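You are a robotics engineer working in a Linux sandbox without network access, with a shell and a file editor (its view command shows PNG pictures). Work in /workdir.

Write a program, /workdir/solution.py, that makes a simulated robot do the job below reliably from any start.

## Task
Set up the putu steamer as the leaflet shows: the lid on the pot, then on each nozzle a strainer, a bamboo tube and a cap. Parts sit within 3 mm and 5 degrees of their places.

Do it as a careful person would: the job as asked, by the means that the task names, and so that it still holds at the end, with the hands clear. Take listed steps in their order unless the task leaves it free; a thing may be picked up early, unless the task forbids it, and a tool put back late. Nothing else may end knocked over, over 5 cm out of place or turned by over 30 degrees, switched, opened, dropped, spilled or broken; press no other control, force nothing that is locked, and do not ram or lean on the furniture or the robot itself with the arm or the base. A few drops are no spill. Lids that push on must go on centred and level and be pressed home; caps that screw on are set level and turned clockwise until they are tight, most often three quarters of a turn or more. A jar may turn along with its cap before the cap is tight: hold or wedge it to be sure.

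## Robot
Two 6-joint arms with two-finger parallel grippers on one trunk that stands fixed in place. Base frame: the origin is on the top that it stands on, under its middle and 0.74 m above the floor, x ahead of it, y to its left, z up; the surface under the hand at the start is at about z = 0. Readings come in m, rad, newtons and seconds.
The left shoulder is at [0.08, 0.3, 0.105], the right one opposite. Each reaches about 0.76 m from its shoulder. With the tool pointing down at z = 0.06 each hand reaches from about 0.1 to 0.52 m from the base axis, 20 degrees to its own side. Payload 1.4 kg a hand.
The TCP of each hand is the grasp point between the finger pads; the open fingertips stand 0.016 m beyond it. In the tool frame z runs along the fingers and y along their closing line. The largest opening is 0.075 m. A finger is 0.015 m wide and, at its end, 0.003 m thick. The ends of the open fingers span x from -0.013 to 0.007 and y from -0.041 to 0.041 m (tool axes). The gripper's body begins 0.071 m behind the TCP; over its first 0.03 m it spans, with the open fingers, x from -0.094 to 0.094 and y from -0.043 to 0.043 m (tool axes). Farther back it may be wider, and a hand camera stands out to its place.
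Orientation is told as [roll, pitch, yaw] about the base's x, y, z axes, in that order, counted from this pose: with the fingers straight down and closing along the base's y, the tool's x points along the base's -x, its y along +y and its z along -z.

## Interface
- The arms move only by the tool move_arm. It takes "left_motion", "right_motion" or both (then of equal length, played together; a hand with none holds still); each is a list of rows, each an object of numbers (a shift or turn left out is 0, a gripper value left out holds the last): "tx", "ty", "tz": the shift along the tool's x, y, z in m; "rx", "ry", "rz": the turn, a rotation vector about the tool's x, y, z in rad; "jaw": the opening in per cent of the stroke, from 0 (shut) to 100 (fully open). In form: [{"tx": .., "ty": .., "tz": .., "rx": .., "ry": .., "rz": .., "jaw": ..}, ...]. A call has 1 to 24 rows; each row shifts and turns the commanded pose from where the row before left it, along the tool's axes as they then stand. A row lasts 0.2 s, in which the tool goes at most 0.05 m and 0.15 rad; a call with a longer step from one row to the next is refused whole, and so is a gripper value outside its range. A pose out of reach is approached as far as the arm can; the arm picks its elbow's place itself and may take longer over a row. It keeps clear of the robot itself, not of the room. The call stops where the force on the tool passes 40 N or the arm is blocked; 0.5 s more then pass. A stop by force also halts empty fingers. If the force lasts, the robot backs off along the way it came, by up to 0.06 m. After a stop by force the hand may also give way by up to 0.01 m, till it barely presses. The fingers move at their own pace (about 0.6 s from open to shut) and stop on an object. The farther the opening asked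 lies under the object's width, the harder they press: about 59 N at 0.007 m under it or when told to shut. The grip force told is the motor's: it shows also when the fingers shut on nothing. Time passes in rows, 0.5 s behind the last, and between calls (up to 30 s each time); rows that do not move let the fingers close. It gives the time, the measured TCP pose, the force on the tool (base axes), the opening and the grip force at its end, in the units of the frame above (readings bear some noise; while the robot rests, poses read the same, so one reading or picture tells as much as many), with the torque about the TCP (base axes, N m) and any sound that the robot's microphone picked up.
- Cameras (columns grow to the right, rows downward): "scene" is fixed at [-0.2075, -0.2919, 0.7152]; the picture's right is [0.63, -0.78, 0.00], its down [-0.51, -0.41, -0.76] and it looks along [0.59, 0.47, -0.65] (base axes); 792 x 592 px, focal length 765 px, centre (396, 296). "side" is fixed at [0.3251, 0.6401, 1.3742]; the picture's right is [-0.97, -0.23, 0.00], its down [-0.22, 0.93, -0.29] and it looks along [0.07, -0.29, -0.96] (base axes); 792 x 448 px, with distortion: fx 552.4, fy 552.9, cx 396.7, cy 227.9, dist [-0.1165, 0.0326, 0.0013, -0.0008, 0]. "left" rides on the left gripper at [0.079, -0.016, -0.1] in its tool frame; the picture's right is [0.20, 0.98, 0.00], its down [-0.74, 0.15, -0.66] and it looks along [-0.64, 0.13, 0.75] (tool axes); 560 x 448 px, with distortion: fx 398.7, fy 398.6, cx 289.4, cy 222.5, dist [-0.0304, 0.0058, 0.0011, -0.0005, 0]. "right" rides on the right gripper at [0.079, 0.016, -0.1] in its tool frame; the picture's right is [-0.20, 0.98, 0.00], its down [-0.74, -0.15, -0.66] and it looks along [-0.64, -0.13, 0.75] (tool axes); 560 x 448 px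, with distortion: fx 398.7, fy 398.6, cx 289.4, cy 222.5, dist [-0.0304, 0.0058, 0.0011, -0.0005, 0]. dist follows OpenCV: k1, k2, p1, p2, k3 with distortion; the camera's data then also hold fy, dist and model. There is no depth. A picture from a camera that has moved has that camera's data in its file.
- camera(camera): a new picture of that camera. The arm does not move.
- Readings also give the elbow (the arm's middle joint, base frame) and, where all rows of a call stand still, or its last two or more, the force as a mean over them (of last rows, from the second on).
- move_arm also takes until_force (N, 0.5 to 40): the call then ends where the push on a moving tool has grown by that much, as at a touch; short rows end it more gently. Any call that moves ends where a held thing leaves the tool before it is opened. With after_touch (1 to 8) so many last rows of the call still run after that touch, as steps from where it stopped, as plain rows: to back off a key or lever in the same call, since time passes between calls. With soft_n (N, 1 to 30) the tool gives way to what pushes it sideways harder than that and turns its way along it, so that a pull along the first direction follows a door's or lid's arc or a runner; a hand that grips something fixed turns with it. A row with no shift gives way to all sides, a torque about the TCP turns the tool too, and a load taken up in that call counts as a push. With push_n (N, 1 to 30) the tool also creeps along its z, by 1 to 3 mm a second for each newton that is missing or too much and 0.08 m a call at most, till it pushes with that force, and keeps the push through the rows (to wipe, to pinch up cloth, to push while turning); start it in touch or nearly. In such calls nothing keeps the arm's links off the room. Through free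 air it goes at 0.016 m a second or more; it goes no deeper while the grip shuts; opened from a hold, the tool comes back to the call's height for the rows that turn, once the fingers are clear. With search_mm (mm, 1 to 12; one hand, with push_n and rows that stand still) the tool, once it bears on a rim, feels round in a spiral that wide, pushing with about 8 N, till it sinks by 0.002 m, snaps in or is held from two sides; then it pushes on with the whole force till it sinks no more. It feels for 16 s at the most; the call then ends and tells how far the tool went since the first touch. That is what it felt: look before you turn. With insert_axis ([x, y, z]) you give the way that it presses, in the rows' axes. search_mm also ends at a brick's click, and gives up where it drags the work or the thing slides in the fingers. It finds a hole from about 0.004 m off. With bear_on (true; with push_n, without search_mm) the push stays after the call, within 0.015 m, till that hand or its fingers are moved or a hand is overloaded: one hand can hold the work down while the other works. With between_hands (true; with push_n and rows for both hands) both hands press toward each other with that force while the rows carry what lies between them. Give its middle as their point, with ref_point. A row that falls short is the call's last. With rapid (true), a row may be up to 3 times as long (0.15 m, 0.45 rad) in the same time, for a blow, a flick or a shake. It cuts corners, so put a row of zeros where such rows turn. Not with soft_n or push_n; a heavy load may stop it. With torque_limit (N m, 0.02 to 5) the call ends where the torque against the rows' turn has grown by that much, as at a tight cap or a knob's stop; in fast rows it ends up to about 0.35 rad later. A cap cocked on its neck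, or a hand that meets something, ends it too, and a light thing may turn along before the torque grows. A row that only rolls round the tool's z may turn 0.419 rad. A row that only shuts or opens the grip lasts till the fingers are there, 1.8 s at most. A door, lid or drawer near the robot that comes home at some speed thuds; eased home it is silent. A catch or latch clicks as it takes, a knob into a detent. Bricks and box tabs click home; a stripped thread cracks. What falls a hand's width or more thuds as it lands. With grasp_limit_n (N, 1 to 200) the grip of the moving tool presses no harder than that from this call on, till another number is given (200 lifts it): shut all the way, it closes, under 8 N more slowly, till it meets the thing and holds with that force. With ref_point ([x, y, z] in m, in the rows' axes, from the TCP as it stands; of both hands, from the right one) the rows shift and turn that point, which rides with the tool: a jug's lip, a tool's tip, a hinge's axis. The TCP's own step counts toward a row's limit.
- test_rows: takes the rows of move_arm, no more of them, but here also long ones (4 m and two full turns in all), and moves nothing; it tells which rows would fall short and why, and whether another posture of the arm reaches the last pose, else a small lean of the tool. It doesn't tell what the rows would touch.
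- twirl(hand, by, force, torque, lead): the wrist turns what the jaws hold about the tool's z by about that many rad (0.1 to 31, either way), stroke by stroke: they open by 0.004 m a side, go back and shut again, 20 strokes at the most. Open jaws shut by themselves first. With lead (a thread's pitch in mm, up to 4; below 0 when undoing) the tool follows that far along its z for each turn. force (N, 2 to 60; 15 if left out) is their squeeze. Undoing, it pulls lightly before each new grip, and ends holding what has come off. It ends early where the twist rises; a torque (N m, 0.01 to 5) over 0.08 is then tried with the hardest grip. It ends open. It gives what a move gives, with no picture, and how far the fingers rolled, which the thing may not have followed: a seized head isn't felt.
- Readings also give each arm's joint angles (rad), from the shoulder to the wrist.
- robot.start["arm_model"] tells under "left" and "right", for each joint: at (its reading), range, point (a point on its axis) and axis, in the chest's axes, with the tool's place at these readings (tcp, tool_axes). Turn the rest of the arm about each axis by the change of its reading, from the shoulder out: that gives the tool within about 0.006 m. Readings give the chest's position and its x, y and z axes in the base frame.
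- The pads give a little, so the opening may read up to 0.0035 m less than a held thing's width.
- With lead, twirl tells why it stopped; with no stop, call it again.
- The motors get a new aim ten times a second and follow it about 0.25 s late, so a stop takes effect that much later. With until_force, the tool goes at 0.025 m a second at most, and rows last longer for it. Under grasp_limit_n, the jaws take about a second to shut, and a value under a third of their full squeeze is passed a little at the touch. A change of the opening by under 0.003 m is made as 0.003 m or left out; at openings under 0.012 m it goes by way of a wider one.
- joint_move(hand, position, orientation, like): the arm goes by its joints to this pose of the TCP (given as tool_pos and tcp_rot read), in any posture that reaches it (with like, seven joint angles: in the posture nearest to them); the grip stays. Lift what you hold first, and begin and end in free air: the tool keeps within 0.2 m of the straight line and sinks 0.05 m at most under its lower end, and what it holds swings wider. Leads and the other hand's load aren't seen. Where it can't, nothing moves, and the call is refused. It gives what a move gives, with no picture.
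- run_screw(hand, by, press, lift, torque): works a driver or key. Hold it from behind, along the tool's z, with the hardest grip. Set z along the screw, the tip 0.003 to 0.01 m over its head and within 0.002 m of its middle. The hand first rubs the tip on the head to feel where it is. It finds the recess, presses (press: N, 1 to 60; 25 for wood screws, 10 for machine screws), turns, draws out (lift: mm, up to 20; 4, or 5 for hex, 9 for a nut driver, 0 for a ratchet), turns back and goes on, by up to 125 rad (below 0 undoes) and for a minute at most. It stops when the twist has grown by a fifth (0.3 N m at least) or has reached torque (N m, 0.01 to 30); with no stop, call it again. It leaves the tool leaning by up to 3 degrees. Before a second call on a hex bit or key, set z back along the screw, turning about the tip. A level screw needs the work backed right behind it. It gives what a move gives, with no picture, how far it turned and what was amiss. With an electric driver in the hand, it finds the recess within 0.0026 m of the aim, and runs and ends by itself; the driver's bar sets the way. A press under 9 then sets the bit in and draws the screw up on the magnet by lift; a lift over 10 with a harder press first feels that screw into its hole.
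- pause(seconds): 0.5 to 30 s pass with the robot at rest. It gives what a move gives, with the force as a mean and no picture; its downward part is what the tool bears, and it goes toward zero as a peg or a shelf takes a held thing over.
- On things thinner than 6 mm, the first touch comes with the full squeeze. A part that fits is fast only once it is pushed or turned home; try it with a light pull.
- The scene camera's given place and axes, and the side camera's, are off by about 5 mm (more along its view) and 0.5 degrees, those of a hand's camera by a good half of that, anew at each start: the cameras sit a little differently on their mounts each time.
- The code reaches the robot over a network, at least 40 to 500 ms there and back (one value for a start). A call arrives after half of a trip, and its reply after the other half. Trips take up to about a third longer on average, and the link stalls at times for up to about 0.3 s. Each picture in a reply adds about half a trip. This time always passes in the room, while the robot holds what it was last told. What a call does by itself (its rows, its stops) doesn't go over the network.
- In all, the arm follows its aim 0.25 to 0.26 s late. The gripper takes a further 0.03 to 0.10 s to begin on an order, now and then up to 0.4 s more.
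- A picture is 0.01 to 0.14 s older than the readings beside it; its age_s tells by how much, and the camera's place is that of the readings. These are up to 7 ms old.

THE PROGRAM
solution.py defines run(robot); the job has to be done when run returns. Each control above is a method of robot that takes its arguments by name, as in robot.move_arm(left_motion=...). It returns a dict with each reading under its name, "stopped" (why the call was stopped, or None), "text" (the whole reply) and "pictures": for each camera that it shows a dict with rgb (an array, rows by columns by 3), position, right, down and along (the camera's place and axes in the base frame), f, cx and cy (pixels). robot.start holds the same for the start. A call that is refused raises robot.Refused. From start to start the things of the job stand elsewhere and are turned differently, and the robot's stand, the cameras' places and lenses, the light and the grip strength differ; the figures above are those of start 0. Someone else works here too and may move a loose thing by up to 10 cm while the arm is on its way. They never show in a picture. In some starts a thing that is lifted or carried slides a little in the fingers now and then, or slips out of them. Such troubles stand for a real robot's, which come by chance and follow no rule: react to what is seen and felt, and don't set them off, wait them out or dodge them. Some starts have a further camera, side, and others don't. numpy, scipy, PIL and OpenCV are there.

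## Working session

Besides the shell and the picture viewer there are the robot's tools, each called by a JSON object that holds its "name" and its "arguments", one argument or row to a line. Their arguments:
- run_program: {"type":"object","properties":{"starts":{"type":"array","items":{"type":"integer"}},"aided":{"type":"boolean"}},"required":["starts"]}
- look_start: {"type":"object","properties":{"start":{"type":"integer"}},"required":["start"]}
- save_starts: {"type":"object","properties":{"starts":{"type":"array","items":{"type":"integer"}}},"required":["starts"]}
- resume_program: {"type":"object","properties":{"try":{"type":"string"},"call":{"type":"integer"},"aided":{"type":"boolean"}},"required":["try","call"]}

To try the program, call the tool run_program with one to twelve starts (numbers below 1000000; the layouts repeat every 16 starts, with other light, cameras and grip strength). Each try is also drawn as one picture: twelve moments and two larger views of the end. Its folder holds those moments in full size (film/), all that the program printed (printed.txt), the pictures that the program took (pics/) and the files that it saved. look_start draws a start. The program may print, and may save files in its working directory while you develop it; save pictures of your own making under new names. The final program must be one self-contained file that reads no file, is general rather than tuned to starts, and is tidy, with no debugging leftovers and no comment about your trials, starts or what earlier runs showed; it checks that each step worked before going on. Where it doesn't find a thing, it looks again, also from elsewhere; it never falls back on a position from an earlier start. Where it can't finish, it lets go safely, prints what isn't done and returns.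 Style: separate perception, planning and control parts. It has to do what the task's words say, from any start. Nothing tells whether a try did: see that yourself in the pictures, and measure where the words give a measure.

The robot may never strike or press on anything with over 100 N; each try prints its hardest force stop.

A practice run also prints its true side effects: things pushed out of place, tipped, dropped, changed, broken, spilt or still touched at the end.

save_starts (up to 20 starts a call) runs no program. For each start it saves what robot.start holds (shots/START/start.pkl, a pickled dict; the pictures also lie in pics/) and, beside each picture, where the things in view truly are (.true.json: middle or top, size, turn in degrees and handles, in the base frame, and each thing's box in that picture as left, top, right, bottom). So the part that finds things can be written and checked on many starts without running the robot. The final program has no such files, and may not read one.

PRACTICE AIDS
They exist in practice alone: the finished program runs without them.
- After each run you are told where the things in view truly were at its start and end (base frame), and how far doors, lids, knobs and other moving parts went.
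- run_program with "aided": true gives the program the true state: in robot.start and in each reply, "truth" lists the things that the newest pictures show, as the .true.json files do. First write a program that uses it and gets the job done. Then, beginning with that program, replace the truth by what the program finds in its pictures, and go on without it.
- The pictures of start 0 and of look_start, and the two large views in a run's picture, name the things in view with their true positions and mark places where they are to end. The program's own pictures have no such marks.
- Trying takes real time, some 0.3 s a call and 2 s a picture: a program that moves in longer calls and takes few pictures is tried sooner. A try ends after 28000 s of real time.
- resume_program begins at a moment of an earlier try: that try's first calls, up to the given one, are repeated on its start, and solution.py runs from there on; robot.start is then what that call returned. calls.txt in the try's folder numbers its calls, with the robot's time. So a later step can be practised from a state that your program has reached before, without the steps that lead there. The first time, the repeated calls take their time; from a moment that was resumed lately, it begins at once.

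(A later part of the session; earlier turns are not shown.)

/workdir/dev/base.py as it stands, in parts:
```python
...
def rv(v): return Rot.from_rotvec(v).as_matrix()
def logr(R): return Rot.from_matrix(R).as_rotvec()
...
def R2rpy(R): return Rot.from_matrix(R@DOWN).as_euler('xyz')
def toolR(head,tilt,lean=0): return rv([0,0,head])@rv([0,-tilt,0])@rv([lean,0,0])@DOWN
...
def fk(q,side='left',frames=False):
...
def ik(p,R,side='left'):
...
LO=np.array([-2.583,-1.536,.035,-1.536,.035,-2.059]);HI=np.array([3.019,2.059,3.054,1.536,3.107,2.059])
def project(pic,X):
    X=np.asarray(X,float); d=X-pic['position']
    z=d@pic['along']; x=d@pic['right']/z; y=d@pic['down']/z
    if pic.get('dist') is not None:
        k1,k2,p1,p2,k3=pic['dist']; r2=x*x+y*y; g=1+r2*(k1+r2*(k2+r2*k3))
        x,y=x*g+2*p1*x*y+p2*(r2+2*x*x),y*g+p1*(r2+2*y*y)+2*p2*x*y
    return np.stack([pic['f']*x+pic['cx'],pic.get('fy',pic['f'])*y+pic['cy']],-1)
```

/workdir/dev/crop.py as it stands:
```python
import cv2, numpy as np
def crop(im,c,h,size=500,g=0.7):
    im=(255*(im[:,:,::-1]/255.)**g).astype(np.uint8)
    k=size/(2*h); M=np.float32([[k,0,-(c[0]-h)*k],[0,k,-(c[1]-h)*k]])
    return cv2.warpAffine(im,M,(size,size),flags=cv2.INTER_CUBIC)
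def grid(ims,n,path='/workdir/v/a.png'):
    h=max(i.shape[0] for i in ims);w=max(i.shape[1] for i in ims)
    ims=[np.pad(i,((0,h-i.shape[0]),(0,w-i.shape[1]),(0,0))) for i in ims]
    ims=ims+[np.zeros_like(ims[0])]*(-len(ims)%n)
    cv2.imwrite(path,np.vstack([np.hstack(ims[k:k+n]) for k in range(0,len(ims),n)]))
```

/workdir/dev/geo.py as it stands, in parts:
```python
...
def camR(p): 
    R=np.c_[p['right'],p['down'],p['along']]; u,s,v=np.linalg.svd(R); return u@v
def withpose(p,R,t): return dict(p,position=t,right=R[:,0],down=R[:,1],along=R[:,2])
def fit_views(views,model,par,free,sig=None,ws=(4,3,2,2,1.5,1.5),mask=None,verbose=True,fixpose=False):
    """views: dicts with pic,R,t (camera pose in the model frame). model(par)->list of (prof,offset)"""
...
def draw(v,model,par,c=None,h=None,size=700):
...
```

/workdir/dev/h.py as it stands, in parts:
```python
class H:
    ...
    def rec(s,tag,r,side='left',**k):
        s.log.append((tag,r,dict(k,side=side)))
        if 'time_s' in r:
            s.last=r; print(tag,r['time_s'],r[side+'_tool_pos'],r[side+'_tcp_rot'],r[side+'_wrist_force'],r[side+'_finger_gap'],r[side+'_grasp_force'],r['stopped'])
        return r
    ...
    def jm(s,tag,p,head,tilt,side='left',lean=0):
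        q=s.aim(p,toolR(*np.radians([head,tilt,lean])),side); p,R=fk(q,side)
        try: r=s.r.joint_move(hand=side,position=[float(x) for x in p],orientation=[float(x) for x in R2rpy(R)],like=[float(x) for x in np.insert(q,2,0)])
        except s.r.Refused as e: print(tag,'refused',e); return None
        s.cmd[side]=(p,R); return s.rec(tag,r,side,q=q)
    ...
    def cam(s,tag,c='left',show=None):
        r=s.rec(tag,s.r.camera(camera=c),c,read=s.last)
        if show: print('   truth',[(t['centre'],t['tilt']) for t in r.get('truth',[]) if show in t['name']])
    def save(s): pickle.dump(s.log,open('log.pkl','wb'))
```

{"name": "run_program", "arguments": {
  "starts": [0],
  "aided": true
}}

```text
start 0: the program ran to its end; ended at 77 s after 62 calls; force stops 0; side effects: none; picture: runs/004_start0/film.png
truly, at the start (base frame, m): putu pot middle [0.366, 0.125, 0.038], turned -50.0 degrees; nozzle lid middle [0.602, 0.298, 0.019], turned -137.0 degrees; brass strainer middle [0.419, 0.329, 0.007], turned -87.0 degrees; bamboo tube middle [0.281, 0.294, 0.04], turned 68.0 degrees; wooden cap middle [0.199, 0.242, 0.015], turned 131.0 degrees; brass strainer middle [0.443, 0.421, 0.007], turned 110.0 degrees; bamboo tube middle [0.457, -0.025, 0.04], turned 98.0 degrees; wooden cap middle [0.352, -0.198, 0.015], turned 115.0 degrees; brass strainer middle [0.547, 0.448, 0.007], turned 150.0 degrees; bamboo tube middle [0.171, -0.041, 0.04], turned -98.0 degrees; wooden cap middle [0.237, -0.108, 0.015], turned -82.0 degrees; steamer leaflet middle [0.647, -0.081, 0.133], turned -139.0 degrees
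truly, at the end (base frame, m): putu pot middle [0.366, 0.125, 0.038], turned -50.0 degrees; nozzle lid middle [0.59, 0.303, 0.019], turned -137.0 degrees; brass strainer middle [0.419, 0.329, 0.007], turned -87.0 degrees; bamboo tube middle [0.281, 0.294, 0.04], turned 68.0 degrees; wooden cap middle [0.199, 0.242, 0.015], turned 131.0 degrees; brass strainer middle [0.443, 0.421, 0.007], turned 110.0 degrees; bamboo tube middle [0.457, -0.025, 0.04], turned 98.0 degrees; wooden cap middle [0.352, -0.198, 0.015], turned 115.0 degrees; brass strainer middle [0.544, 0.447, 0.007], turned 142.0 degrees; bamboo tube middle [0.171, -0.041, 0.04], turned -98.0 degrees; wooden cap middle [0.237, -0.108, 0.015], turned -82.0 degrees; steamer leaflet middle [0.647, -0.081, 0.133], turned -139.0 degrees
7] [0.04, -0.801, -0.052] [-3.0, -1.4, -3.1] 0.0746 0.1 None
pre 37.7 [0.6054, 0.2976, 0.0856] [0.035, -0.646, -0.042] [1.7, -0.2, 1.4] 0.0746 0.0 None
at 39.9 [0.605, 0.2981, 0.0473] [0.035, -0.648, -0.042] [-0.4, 0.8, 1.7] 0.0746 0.1 None
   truth [([0.602, 0.298, 0.019], 0)]
jaw0 42.4 [0.6046, 0.2988, 0.045] [0.032, -0.639, -0.04] [1.4, -0.7, 0.9] 0.0232 59.0 None
   truth [([0.602, 0.298, 0.019], 0)]
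lift 45.1 [0.5912, 0.2986, 0.1392] [0.035, -0.689, -0.042] [-5.2, -0.1, -6.6] 0.0232 59.1 None
   truth [([0.59, 0.299, 0.11], 4)]
r1 46.9 [0.3121, -0.1705, 0.2793] [-0.009, -0.951, 1.401] [-0.4, 0.9, -0.8] 0.075 0.1 None
up 48.5 [0.3549, 0.2035, 0.2418] [0.024, -0.758, -0.37] [0.4, 0.2, -3.3] 0.0232 58.5 None
show 49.9 [0.3003, 0.0229, 0.2695] [0.028, -0.852, -1.246] [-0.5, 0.6, -6.1] 0.0232 59.0 None
   truth [([0.301, 0.03, 0.239], 13)]
show 51.6 [0.3015, 0.0252, 0.2623] [0.035, -0.988, -1.246] [-2.1, 0.3, -5.7] 0.0232 59.5 None
   truth [([0.302, 0.027, 0.231], 21)]
show 53.5 [0.3011, 0.0241, 0.256] [0.0, -1.328, -1.2] [2.3, -1.1, -2.3] 0.0232 59.0 None
   truth [([0.307, 0.019, 0.225], 41)]
up 55.4 [0.3556, 0.2066, 0.2366] [0.056, -0.749, -0.398] [-1.4, 1.2, -7.6] 0.0232 59.4 None
hi 57.0 [0.5909, 0.3002, 0.1352] [0.037, -0.686, -0.043] [-4.8, 0.7, -7.0] 0.0232 58.9 None
pre 59.1 [0.5896, 0.3006, 0.0454] [0.033, -0.566, -0.036] [-3.4, 0.3, -4.3] 0.0233 59.3 None
   truth [([0.587, 0.302, 0.019], 0)]
time_s: 61.1

down 61.1 [0.5924, 0.303, 0.0443] [0.037, -0.576, -0.033] [-3.7, -0.2, 0.0] 0.0232 58.5 stopped in row 4 (left hand): the force on the tool changed by as much as was asked; the commanded pose now lies on the row's line, as far along as the tool got
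   truth [([0.59, 0.303, 0.019], 0)]
jaw100 63.1 [0.5903, 0.3005, 0.0437] [0.037, -0.569, -0.037] [1.1, -0.2, -0.1] 0.0749 0.1 None
   truth [([0.59, 0.303, 0.019], 0)]
lift 65.9 [0.6023, 0.2985, 0.1716] [0.042, -0.801, -0.046] [4.9, 0.1, 2.1] 0.0749 0.0 None
camtest 67.2 [0.6191, 0.5638, 0.1375] [0.084, -1.192, 0.372] [-4.5, -0.7, -1.0] 0.0749 0.0 None
camtest 71.2 [0.6237, 0.5546, 0.0819] [0.084, -1.197, 0.358] [-1.1, -0.8, 0.1] 0.0749 0.1 None
time_s: 74.3

camtest 74.3 [0.6244, 0.5548, 0.0635] [0.084, -1.199, 0.358] [0.7, 1.0, 1.3] 0.0749 0.1 stopped in row 9 (left hand): the force on the tool changed by as much as was asked; the commanded pose now lies on the row's line, as far along as the tool got
camtest 77.0 [0.6238, 0.5515, 0.1304] [0.075, -1.188, 0.365] [-0.3, 0.1, -0.7] 0.0749 0.0 None
```

```bash
cd /workdir/dev; grep -E "^(jaw0|lift|at) " ../runs/004_start0/printed.txt | head -3; python3 -c "
from base import *; from crop import *
log=pickle.load(open('/workdir/runs/004_start0/log.pkl','rb'))
P={t:list(r['pictures'].values())[0]['rgb'] for t,r,k in log[1:] if 'read' in k}
def im(t):
    i=P[t][:448,:560,::-1].copy(); cv2.putText(i,t,(5,20),0,.7,(255,255,255),2); return i
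grid([im(t) for t in 'strainer_grip strainer_u0 strainer_u1 lid_u0 lid_u1 lid_u2 lid_grip ct2'.split()]+[crop(P['strainer_u0'],(320,205),45,448,.5)],3)
"
```

```text
at 9.2 [0.5533, 0.4508, 0.0316] [0.028, -0.503, 0.227] [0.3, 1.3, 1.2] 0.075 0.1 None
jaw0 13.7 [0.5519, 0.4509, 0.0274] [0.028, -0.497, 0.227] [-0.1, -0.1, 0.1] 0.031 13.5 None
lift 15.9 [0.5494, 0.4487, 0.0951] [0.035, -0.646, 0.222] [1.5, -0.1, -1.3] 0.031 14.0 None
```

View /workdir/v/a.png

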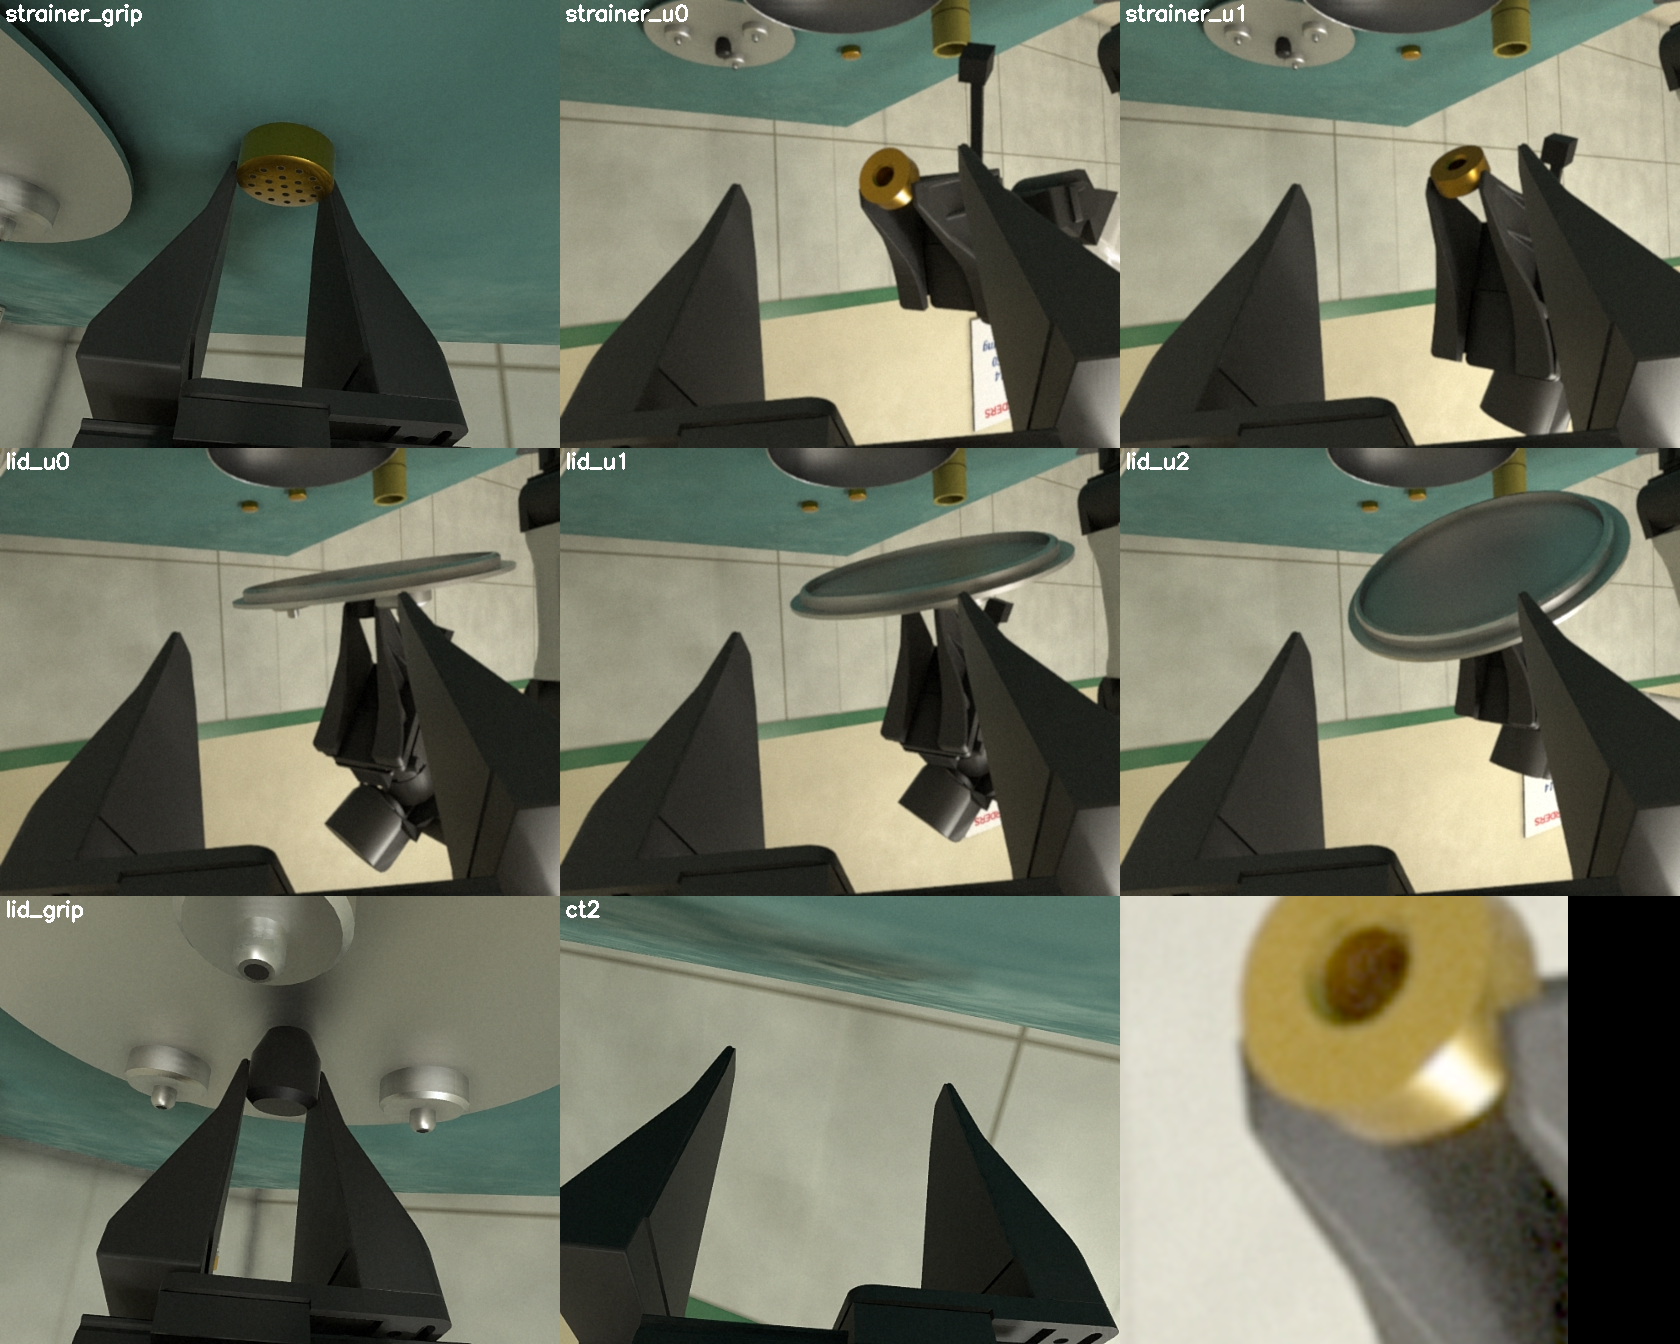

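```bash
cd /workdir; cat > dev/e4.py <<'E'
def run(robot):
    h=H(robot); T={t['name']:np.array(t['centre']) for t in robot.start['truth']}; lid=T['nozzle lid']; rng=np.random.default_rng(1)
    def jq(tag,q):
        p,R=fk(q); r=robot.joint_move(hand='left',position=[float(x) for x in p],orientation=[float(x) for x in R2rpy(R)],like=[float(x) for x in np.insert(q,2,0)]); h.cmd['left']=(p,R); h.rec(tag,r,q=q)
    def lq(tag,q,extra=0):
        p,R=fk(q); p0,R0=h.cmd['left']; w=logr(R0.T@R); n=3; rows=[]
        for i in range(n):
            d=(R0@rv(w*i/n)).T@(p-p0)/n; rows.append(dict(zip(('tx','ty','tz','rx','ry','rz'),map(float,np.r_[d,w/n]))))
        r=robot.move_arm(left_motion=rows+[{}]*extra); h.cmd['left']=(p,R); h.rec(tag,r,q=q)
    try:
        h.jm('a',[.36,.33,.2],0,35)
        n=0
        while n<22:
            p=np.array([rng.uniform(.2,.62),rng.uniform(.15,.55),rng.uniform(.13,.22)]); t=np.radians(rng.uniform(5,50))
            d=lid[:2]-p[:2]; hd=np.arctan2(d[1],d[0])+rng.uniform(-.1,.1); R=toolR(hd,t,rng.uniform(-.15,.15)); q=ik(p,R)
            if q is None or (q<LO+.1).any() or (q>HI-.1).any(): continue
            c=p+R@[.079,-.016,-.1]; v=R.T@(lid-c); v/=np.linalg.norm(v)
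            if v@[-.64,.13,.75]<np.cos(.3) or c[2]<.13: continue
            jq('p',q); h.cam('view%d'%n); n+=1
        d=lid[:2]-[.06,.3]; hd=np.arctan2(d[1],d[0]); q0=ik(np.r_[lid[:2]-.1*d/np.linalg.norm(d),.12],toolR(hd,np.radians(22)))
        jq('p',q0); h.cam('base')
        for j in range(6):
            for s in (1,-1):
                q=q0.copy(); q[j]+=s*(.06 if j<3 else .12); lq('o',q); lq('b',q0,2); h.cam('back%d%+d'%(j,s))
    finally: h.save()
E
cat dev/base.py dev/h.py dev/e4.py > solution.py
```

```text
(no output)
```

{"name": "run_program", "arguments": {
  "starts": [0,5,12],
  "aided": true
}}

```text
start 0: the program ran to its end; ended at 99 s after 83 calls; force stops 0; side effects: none; picture: runs/005_start0/film.png
truly, at the start (base frame, m): putu pot middle [0.366, 0.125, 0.038], turned -50.0 degrees; nozzle lid middle [0.602, 0.298, 0.019], turned -137.0 degrees; brass strainer middle [0.419, 0.329, 0.007], turned -87.0 degrees; bamboo tube middle [0.281, 0.294, 0.04], turned 68.0 degrees; wooden cap middle [0.199, 0.242, 0.015], turned 131.0 degrees; brass strainer middle [0.443, 0.421, 0.007], turned 110.0 degrees; bamboo tube middle [0.457, -0.025, 0.04], turned 98.0 degrees; wooden cap middle [0.352, -0.198, 0.015], turned 115.0 degrees; brass strainer middle [0.547, 0.448, 0.007], turned 150.0 degrees; bamboo tube middle [0.171, -0.041, 0.04], turned -98.0 degrees; wooden cap middle [0.237, -0.108, 0.015], turned -82.0 degrees; steamer leaflet middle [0.647, -0.081, 0.133], turned -139.0 degrees
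truly, at the end (base frame, m): putu pot middle [0.366, 0.125, 0.038], turned -50.0 degrees; nozzle lid middle [0.602, 0.298, 0.019], turned -137.0 degrees; brass strainer middle [0.419, 0.329, 0.007], turned -87.0 degrees; bamboo tube middle [0.281, 0.294, 0.04], turned 68.0 degrees; wooden cap middle [0.199, 0.242, 0.015], turned 131.0 degrees; brass strainer middle [0.443, 0.421, 0.007], turned 110.0 degrees; bamboo tube middle [0.457, -0.025, 0.04], turned 98.0 degrees; wooden cap middle [0.352, -0.198, 0.015], turned 115.0 degrees; brass strainer middle [0.547, 0.448, 0.007], turned 150.0 degrees; bamboo tube middle [0.171, -0.041, 0.04], turned -98.0 degrees; wooden cap middle [0.237, -0.108, 0.015], turned -82.0 degrees; steamer leaflet middle [0.647, -0.081, 0.133], turned -139.0 degrees
 0.1717] [-0.147, -0.775, -0.089] [1.9, 0.4, 1.7] 0.075 0.0 None
p 45.2 [0.2568, 0.3047, 0.1619] [-0.129, -0.777, -0.038] [0.4, 2.0, 1.2] 0.075 0.1 None
p 47.6 [0.4809, 0.4277, 0.1424] [0.134, -0.109, -0.902] [-4.5, -0.9, -2.2] 0.075 0.0 None
p 49.8 [0.3177, 0.3704, 0.1829] [0.028, -0.473, -0.271] [1.8, 0.5, 1.2] 0.075 0.1 None
p 51.9 [0.5015, 0.298, 0.1185] [-0.002, -0.384, -0.009] [3.0, 0.7, 0.1] 0.075 0.0 None
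o 53.9 [0.5001, 0.2712, 0.1207] [-0.003, -0.382, -0.061] [4.1, 0.1, 0.9] 0.075 0.0 None
b 55.7 [0.5013, 0.2966, 0.1195] [0.0, -0.382, -0.011] [-0.8, -0.2, -1.2] 0.075 0.0 None
o 57.7 [0.5014, 0.3241, 0.1212] [0.002, -0.386, 0.052] [-3.2, -0.2, 0.3] 0.075 0.0 None
b 59.5 [0.5024, 0.2995, 0.1208] [0.0, -0.387, 0.002] [-0.8, 0.7, -0.9] 0.075 0.0 None
o 61.5 [0.5024, 0.2996, 0.0961] [0.0, -0.328, 0.002] [-1.1, 0.2, -1.1] 0.075 0.1 None
b 63.4 [0.5015, 0.2988, 0.1166] [0.0, -0.377, -0.002] [-0.2, 0.7, -0.7] 0.075 0.1 None
o 65.3 [0.5006, 0.2992, 0.1406] [0.0, -0.431, 0.0] [-0.2, 0.2, -1.2] 0.075 0.0 None
b 67.2 [0.5022, 0.2989, 0.1209] [0.0, -0.388, -0.002] [-1.3, -0.1, -0.6] 0.075 0.1 None
o 69.4 [0.4901, 0.2992, 0.1046] [-0.002, -0.332, -0.001] [1.9, 0.4, 1.8] 0.075 0.1 None
b 71.2 [0.502, 0.2993, 0.121] [0.002, -0.381, -0.004] [-1.5, 0.8, -1.3] 0.075 0.1 None
o 73.2 [0.515, 0.2985, 0.1374] [0.004, -0.441, -0.004] [1.3, -0.6, 0.7] 0.075 0.1 None
b 75.1 [0.5042, 0.2998, 0.1207] [0.0, -0.387, -0.002] [1.1, 0.5, 0.6] 0.075 0.1 None
o 77.1 [0.474, 0.3001, 0.1143] [0.0, -0.262, 0.0] [3.4, 0.1, 0.5] 0.075 0.1 None
b 79.0 [0.5014, 0.2994, 0.1175] [0.0, -0.381, -0.002] [1.2, -0.5, -0.1] 0.075 0.1 None
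o 81.0 [0.5288, 0.2986, 0.1274] [0.002, -0.5, -0.001] [1.5, -0.4, 0.9] 0.075 0.1 None
b 82.8 [0.5042, 0.2985, 0.1213] [0.0, -0.391, -0.002] [1.1, -0.8, 0.9] 0.075 0.0 None
o 84.8 [0.5022, 0.3187, 0.1221] [0.117, -0.384, 0.002] [5.2, 0.6, 1.2] 0.075 0.1 None
b 86.7 [0.5032, 0.3, 0.119] [0.007, -0.385, -0.003] [-0.4, 0.4, 1.0] 0.075 0.0 None
o 88.7 [0.5013, 0.2795, 0.1205] [-0.115, -0.382, -0.003] [1.2, -0.5, 1.0] 0.075 0.0 None
b 90.6 [0.5021, 0.2979, 0.12] [-0.004, -0.382, -0.005] [-0.7, -0.5, -0.6] 0.075 0.1 None
o 92.7 [0.503, 0.2941, 0.1194] [-0.049, -0.381, 0.126] [-4.0, 0.3, -1.7] 0.075 0.1 None
b 94.6 [0.5023, 0.2983, 0.1196] [0.0, -0.381, 0.002] [-0.4, -0.6, -0.2] 0.075 0.1 None
o 96.6 [0.5024, 0.3043, 0.1177] [0.047, -0.379, -0.131] [-0.5, -0.9, -0.9] 0.075 0.1 None
b 98.4 [0.5021, 0.2986, 0.1175] [0.002, -0.38, -0.007] [-0.5, 0.8, -1.1] 0.075 0.1 None

start 5: the program ran to its end; ended at 80 s after 83 calls; force stops 0; side effects: none; picture: runs/005_start5/film.png
truly, at the start (base frame, m): putu pot middle [0.351, 0.244, 0.038], turned -132.0 degrees; nozzle lid middle [0.612, 0.324, 0.019], turned -134.0 degrees; brass strainer middle [0.226, 0.143, 0.007], turned 107.0 degrees; bamboo tube middle [0.385, -0.032, 0.04], turned -141.0 degrees; wooden cap middle [0.207, -0.127, 0.015], turned -19.0 degrees; brass strainer middle [0.437, 0.454, 0.007], turned 78.0 degrees; bamboo tube middle [0.234, 0.007, 0.04], turned 134.0 degrees; wooden cap middle [0.16, 0.27, 0.015], turned -89.0 degrees; brass strainer middle [0.498, 0.512, 0.007], turned 160.0 degrees; bamboo tube middle [0.513, 0.106, 0.04], turned -158.0 degrees; wooden cap middle [0.128, 0.027, 0.015], turned 154.0 degrees; steamer leaflet middle [0.573, -0.1, 0.133], turned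 -146.0 degrees
truly, at the end (base frame, m): putu pot middle [0.351, 0.244, 0.038], turned -132.0 degrees; nozzle lid middle [0.612, 0.324, 0.019], turned -134.0 degrees; brass strainer middle [0.226, 0.143, 0.007], turned 107.0 degrees; bamboo tube middle [0.385, -0.032, 0.04], turned -141.0 degrees; wooden cap middle [0.207, -0.127, 0.015], turned -19.0 degrees; brass strainer middle [0.437, 0.454, 0.007], turned 78.0 degrees; bamboo tube middle [0.234, 0.007, 0.04], turned 134.0 degrees; wooden cap middle [0.16, 0.27, 0.015], turned -89.0 degrees; brass strainer middle [0.498, 0.512, 0.007], turned 160.0 degrees; bamboo tube middle [0.513, 0.106, 0.04], turned -158.0 degrees; wooden cap middle [0.128, 0.027, 0.015], turned 154.0 degrees; steamer leaflet middle [0.573, -0.1, 0.133], turned -146.0 degrees
.3163, 0.1717] [-0.146, -0.78, -0.012] [0.4, 1.7, 2.2] 0.075 0.1 None
p 36.4 [0.2567, 0.3054, 0.1622] [-0.122, -0.78, 0.035] [0.3, 1.4, 1.9] 0.075 0.1 None
p 37.9 [0.3157, 0.3682, 0.1793] [0.019, -0.483, -0.17] [-0.8, -2.3, -2.9] 0.075 0.0 None
p 39.4 [0.3534, 0.1736, 0.1885] [-0.129, -0.126, 0.443] [-3.9, 1.7, -3.1] 0.075 0.1 None
p 40.9 [0.5107, 0.3219, 0.1155] [0.0, -0.374, 0.051] [0.1, 0.1, 0.3] 0.075 0.0 None
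o 42.5 [0.5116, 0.2941, 0.1194] [0.0, -0.379, -0.014] [5.1, 0.1, 1.6] 0.075 0.1 None
b 44.2 [0.5119, 0.3194, 0.1192] [0.002, -0.382, 0.04] [1.0, -0.8, -1.0] 0.075 0.1 None
o 45.8 [0.5103, 0.3443, 0.1194] [0.004, -0.382, 0.096] [-3.8, -2.1, -1.3] 0.075 0.1 None
b 47.4 [0.5119, 0.3194, 0.1192] [0.0, -0.382, 0.046] [0.4, -0.2, -1.0] 0.075 0.0 None
o 49.0 [0.5117, 0.319, 0.0963] [0.0, -0.326, 0.046] [-4.1, -0.1, -2.2] 0.075 0.0 None
b 50.7 [0.5113, 0.3191, 0.1188] [-0.002, -0.382, 0.045] [1.1, -1.1, 0.5] 0.075 0.0 None
o 52.3 [0.5101, 0.3187, 0.1444] [-0.004, -0.442, 0.045] [0.5, 0.5, 0.1] 0.075 0.0 None
b 54.0 [0.5117, 0.3199, 0.122] [0.002, -0.388, 0.044] [-1.1, 0.0, 0.1] 0.075 0.0 None
o 55.5 [0.4991, 0.3193, 0.1022] [0.0, -0.323, 0.043] [-4.6, -0.1, -1.8] 0.075 0.1 None
b 57.3 [0.5115, 0.3192, 0.1191] [0.0, -0.381, 0.044] [0.6, -0.8, -0.7] 0.075 0.1 None
o 58.9 [0.5236, 0.3211, 0.1377] [-0.001, -0.44, 0.047] [-1.3, -1.1, -1.7] 0.075 0.0 None
b 60.6 [0.5113, 0.32, 0.1178] [-0.002, -0.383, 0.046] [0.8, -0.5, 0.1] 0.075 0.1 None
o 62.2 [0.4848, 0.3195, 0.1154] [-0.002, -0.27, 0.047] [0.6, 0.3, -0.2] 0.075 0.0 None
b 63.9 [0.5111, 0.3201, 0.1195] [0.0, -0.379, 0.045] [-0.1, 1.2, -1.3] 0.075 0.0 None
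o 65.5 [0.539, 0.3216, 0.1267] [0.0, -0.497, 0.044] [-2.2, 0.1, -1.0] 0.075 0.1 None
b 67.1 [0.5132, 0.32, 0.1192] [-0.002, -0.386, 0.046] [1.2, -0.4, 0.3] 0.075 0.1 None
o 68.7 [0.5111, 0.338, 0.1202] [0.115, -0.384, 0.042] [6.0, 0.5, 2.4] 0.075 0.0 None
b 70.4 [0.5135, 0.3205, 0.1206] [0.002, -0.387, 0.044] [0.7, 0.5, 0.8] 0.075 0.1 None
o 71.9 [0.5128, 0.3021, 0.1196] [-0.117, -0.38, 0.049] [-6.5, -0.8, -3.2] 0.075 0.1 None
b 73.6 [0.5121, 0.3192, 0.1199] [-0.007, -0.38, 0.043] [0.5, 0.1, 0.4] 0.075 0.1 None
o 75.2 [0.5117, 0.314, 0.117] [-0.049, -0.373, 0.168] [-1.4, 0.3, -0.7] 0.075 0.1 None
b 76.9 [0.5116, 0.3196, 0.1189] [-0.003, -0.38, 0.047] [-0.8, -0.7, -1.8] 0.075 0.0 None
o 78.5 [0.5121, 0.3249, 0.1193] [0.047, -0.382, -0.082] [3.1, 0.0, 1.4] 0.075 0.0 None
b 80.2 [0.5126, 0.3201, 0.1194] [0.002, -0.386, 0.037] [0.6, -0.2, 0.8] 0.075 0.1 None

start 12: the program ran to its end; ended at 99 s after 83 calls; force stops 0; side effects: none; picture: runs/005_start12/film.png
truly, at the start (base frame, m): putu pot middle [0.409, 0.27, 0.038], turned -135.0 degrees; nozzle lid middle [0.627, 0.383, 0.019], turned -132.0 degrees; brass strainer middle [0.555, 0.531, 0.007], turned 145.0 degrees; bamboo tube middle [0.304, 0.115, 0.04], turned -157.0 degrees; wooden cap middle [0.198, 0.369, 0.015], turned -151.0 degrees; brass strainer middle [0.485, 0.586, 0.007], turned -90.0 degrees; bamboo tube middle [0.173, 0.239, 0.04], turned -60.0 degrees; wooden cap middle [0.225, 0.169, 0.015], turned 95.0 degrees; brass strainer middle [0.496, 0.474, 0.007], turned -48.0 degrees; bamboo tube middle [0.131, -0.087, 0.04], turned 0.0 degrees; wooden cap middle [0.181, -0.002, 0.015], turned -146.0 degrees; steamer leaflet middle [0.653, 0.029, 0.133], turned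 -127.0 degrees
truly, at the end (base frame, m): putu pot middle [0.409, 0.27, 0.038], turned -135.0 degrees; nozzle lid middle [0.627, 0.383, 0.019], turned -132.0 degrees; brass strainer middle [0.555, 0.531, 0.007], turned 145.0 degrees; bamboo tube middle [0.304, 0.115, 0.04], turned -157.0 degrees; wooden cap middle [0.198, 0.369, 0.015], turned -151.0 degrees; brass strainer middle [0.485, 0.586, 0.007], turned -90.0 degrees; bamboo tube middle [0.173, 0.239, 0.04], turned -60.0 degrees; wooden cap middle [0.225, 0.169, 0.015], turned 95.0 degrees; brass strainer middle [0.496, 0.474, 0.007], turned -48.0 degrees; bamboo tube middle [0.131, -0.087, 0.04], turned 0.0 degrees; wooden cap middle [0.181, -0.002, 0.015], turned -146.0 degrees; steamer leaflet middle [0.653, 0.029, 0.133], turned -127.0 degrees
[-0.115, -0.393, -0.263] [-1.6, -1.9, -1.3] 0.075 0.1 None
p 45.8 [0.2914, 0.3164, 0.172] [-0.143, -0.779, 0.162] [0.6, 0.7, 0.4] 0.075 0.1 None
p 47.5 [0.2566, 0.3047, 0.1621] [-0.129, -0.782, 0.195] [-0.2, 1.1, 1.1] 0.075 0.0 None
p 49.5 [0.3156, 0.3686, 0.1785] [0.026, -0.475, 0.026] [-0.9, -0.2, -1.7] 0.075 0.1 None
p 51.6 [0.5255, 0.3688, 0.116] [-0.004, -0.377, 0.147] [-3.1, -0.1, -1.5] 0.075 0.0 None
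o 53.6 [0.5311, 0.341, 0.1208] [0.0, -0.386, 0.085] [-0.1, 0.0, -0.9] 0.075 0.0 None
b 55.4 [0.5276, 0.3679, 0.1201] [0.0, -0.384, 0.143] [-0.7, -0.5, -0.7] 0.075 0.1 None
o 57.4 [0.523, 0.3955, 0.1197] [0.002, -0.386, 0.202] [-0.3, 0.0, 0.0] 0.075 0.1 None
b 59.3 [0.5264, 0.3691, 0.1196] [0.0, -0.379, 0.15] [-1.0, -0.2, -0.7] 0.075 0.1 None
o 61.2 [0.5278, 0.3692, 0.0959] [0.002, -0.33, 0.146] [1.6, -0.3, 0.1] 0.075 0.0 None
b 63.1 [0.5277, 0.3695, 0.1157] [-0.002, -0.375, 0.146] [0.5, 0.8, -0.5] 0.075 0.0 None
o 65.1 [0.5268, 0.369, 0.1433] [0.002, -0.434, 0.145] [4.9, 1.3, 1.2] 0.075 0.1 None
b 67.0 [0.5287, 0.3693, 0.1239] [0.001, -0.394, 0.145] [-0.5, -0.2, 0.5] 0.075 0.0 None
o 69.0 [0.5173, 0.3666, 0.1046] [0.0, -0.332, 0.147] [0.0, -0.3, 0.8] 0.075 0.0 None
b 70.8 [0.5283, 0.3688, 0.1198] [0.002, -0.382, 0.145] [-1.0, 0.5, -0.4] 0.075 0.1 None
o 72.8 [0.5379, 0.3708, 0.1338] [-0.002, -0.435, 0.148] [5.7, 1.2, 0.8] 0.075 0.1 None
b 74.7 [0.5284, 0.3681, 0.1187] [0.0, -0.386, 0.145] [1.1, -0.4, -0.4] 0.075 0.0 None
o 76.7 [0.5003, 0.3647, 0.115] [-0.004, -0.271, 0.148] [-1.5, 0.5, -0.5] 0.075 0.2 None
b 78.6 [0.5261, 0.3674, 0.119] [-0.002, -0.378, 0.145] [0.3, -0.1, -0.6] 0.075 0.0 None
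o 80.6 [0.5533, 0.3736, 0.128] [0.002, -0.496, 0.147] [-3.9, -1.1, -1.8] 0.075 0.0 None
b 82.5 [0.5278, 0.3682, 0.1211] [0.002, -0.386, 0.145] [-0.8, 0.6, -0.8] 0.075 0.0 None
o 84.6 [0.525, 0.3861, 0.1219] [0.119, -0.386, 0.141] [-2.7, -0.3, -0.4] 0.075 0.0 None
b 86.4 [0.5287, 0.3685, 0.12] [0.007, -0.386, 0.144] [1.0, 0.3, -0.3] 0.075 0.0 None
o 88.4 [0.5304, 0.3497, 0.1202] [-0.119, -0.382, 0.149] [-4.2, -1.0, -2.6] 0.075 0.1 None
b 90.3 [0.5287, 0.3677, 0.1172] [-0.003, -0.381, 0.145] [1.8, 0.3, 0.8] 0.075 0.1 None
o 92.3 [0.5299, 0.3618, 0.1199] [-0.049, -0.382, 0.27] [6.8, 1.6, 3.4] 0.075 0.1 None
b 94.1 [0.5282, 0.368, 0.1192] [-0.004, -0.382, 0.152] [-1.4, -0.4, -0.1] 0.075 0.1 None
o 96.1 [0.5283, 0.373, 0.1188] [0.047, -0.381, 0.024] [-2.0, -0.2, -2.6] 0.075 0.0 None
b 98.0 [0.5269, 0.3683, 0.1198] [0.0, -0.379, 0.143] [-0.9, -0.6, -0.1] 0.075 0.1 None
```

```bash
ls /workdir/runs
```

```text
002_start0
003_start0
004_start0
005_start0
005_start12
005_start5
```

```bash
cd /workdir/dev; cat > g3.py <<'E'
from geo import *
def logpics(run):
    log=pickle.load(open(f'/workdir/runs/{run}/log.pkl','rb'))
    return {t:(list(r['pictures'].values())[0],r['truth']) for t,r,k in log[1:] if 'pictures' in r and r['pictures']}
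P2=logpics('002_start0');P3=logpics('003_start0');P4=logpics('004_start0')
off=np.array([-0.0029,0.0192,-0.013,0.0558,-0.0113,0.0274])
def view(P,tag,xy,px=None,at=None,rot=0.065):
    p=P[tag][0]; R=camR(p); R=rv(-R[:,0]*0+np.cross([0,0,1],R[:,2])/np.linalg.norm(np.cross([0,0,1],R[:,2]))*rot)@R; t=p['position']-[*xy,0]
    if px is not None:
        for _ in range(4):
            d=project(withpose(p,R,t),np.array([at]))[0]-px; z=(np.array(at)-t)@R[:,2]; t=t+(R[:,0]*d[0]+R[:,1]*d[1])*z/398
    return dict(pic=p,R=R,t=t)
if __name__=='__main__':
    Z=np.zeros(3); out=[]
    def tube(p): return [([(0,0),(.023,0),(.023,p['g0']),(.023,p['g1']),(.023,p['h']),(p['ri'],p['h']),(p['rj'],p['h']-p['c']),(p['rj'],.06)],Z)]
    par=dict(g0=.039,g1=.041,h=.08,ri=.0192,rj=.018,c=.0012)
    V=[view(P2,'tubecam',(.281,.294),(285,124),(0,0,.08)),view(P3,'tube_grip',(.281,.297),(284,230),(0,0,.08)),view(P3,'tube_rel',(.281,.295),(280,228),(0,0,.08))]
    fit_views(V,tube,par,[],ws=(10,6,4,3)); par=fit_views(V,tube,par,list(par),ws=(2,2,1.5,1.2))
    out+=[draw(v,tube,par,size=500) for v in V]
    def cap(p): return [([(0,0),(.0175,0),(.0175,p['z0']),(.0235,p['z0']),(.0235,p['z1']),(p['r2'],p['z2']),(p['r3'],p['z3']),(p['r3'],p['z4']),(p['r5'],.03),(0,.03)],Z)]
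    par=dict(z0=.008,z1=.011,r2=.007,z2=.017,r3=.008,z3=.02,z4=.028,r5=.006)
    V=[view(P2,'capcam',(.199,.242),(262,121),(0,0,.03)),view(P3,'cap_rel',(.209,.241),(279,214),(0,0,.03)),view(P3,'cap_pre',(.199,.242))]
    out+=[crop(P3[t][0]['rgb'],c,h,500,.5) for t,c,h in (('cap_rel',(280,185),70),('cap_u3',(330,180),48),('cap_u2',(330,180),48))]
    out+=[crop(P4['lid_u0'][0]['rgb'],(265,145),40,500,.7),crop(P4['lid_u0'][0]['rgb'],(485,115),40,500,.7),crop(P4['strainer_grip'][0]['rgb'],(285,165),55,500,.6)]
    grid(out,3)
E
python3 g3.py
```

```text
med 0.314756155926374 {}
med 0.19858220487158312 {'g0': 39.54, 'g1': 39.54, 'h': 79.4, 'ri': 19.34, 'rj': 18.15, 'c': 1.42}
```

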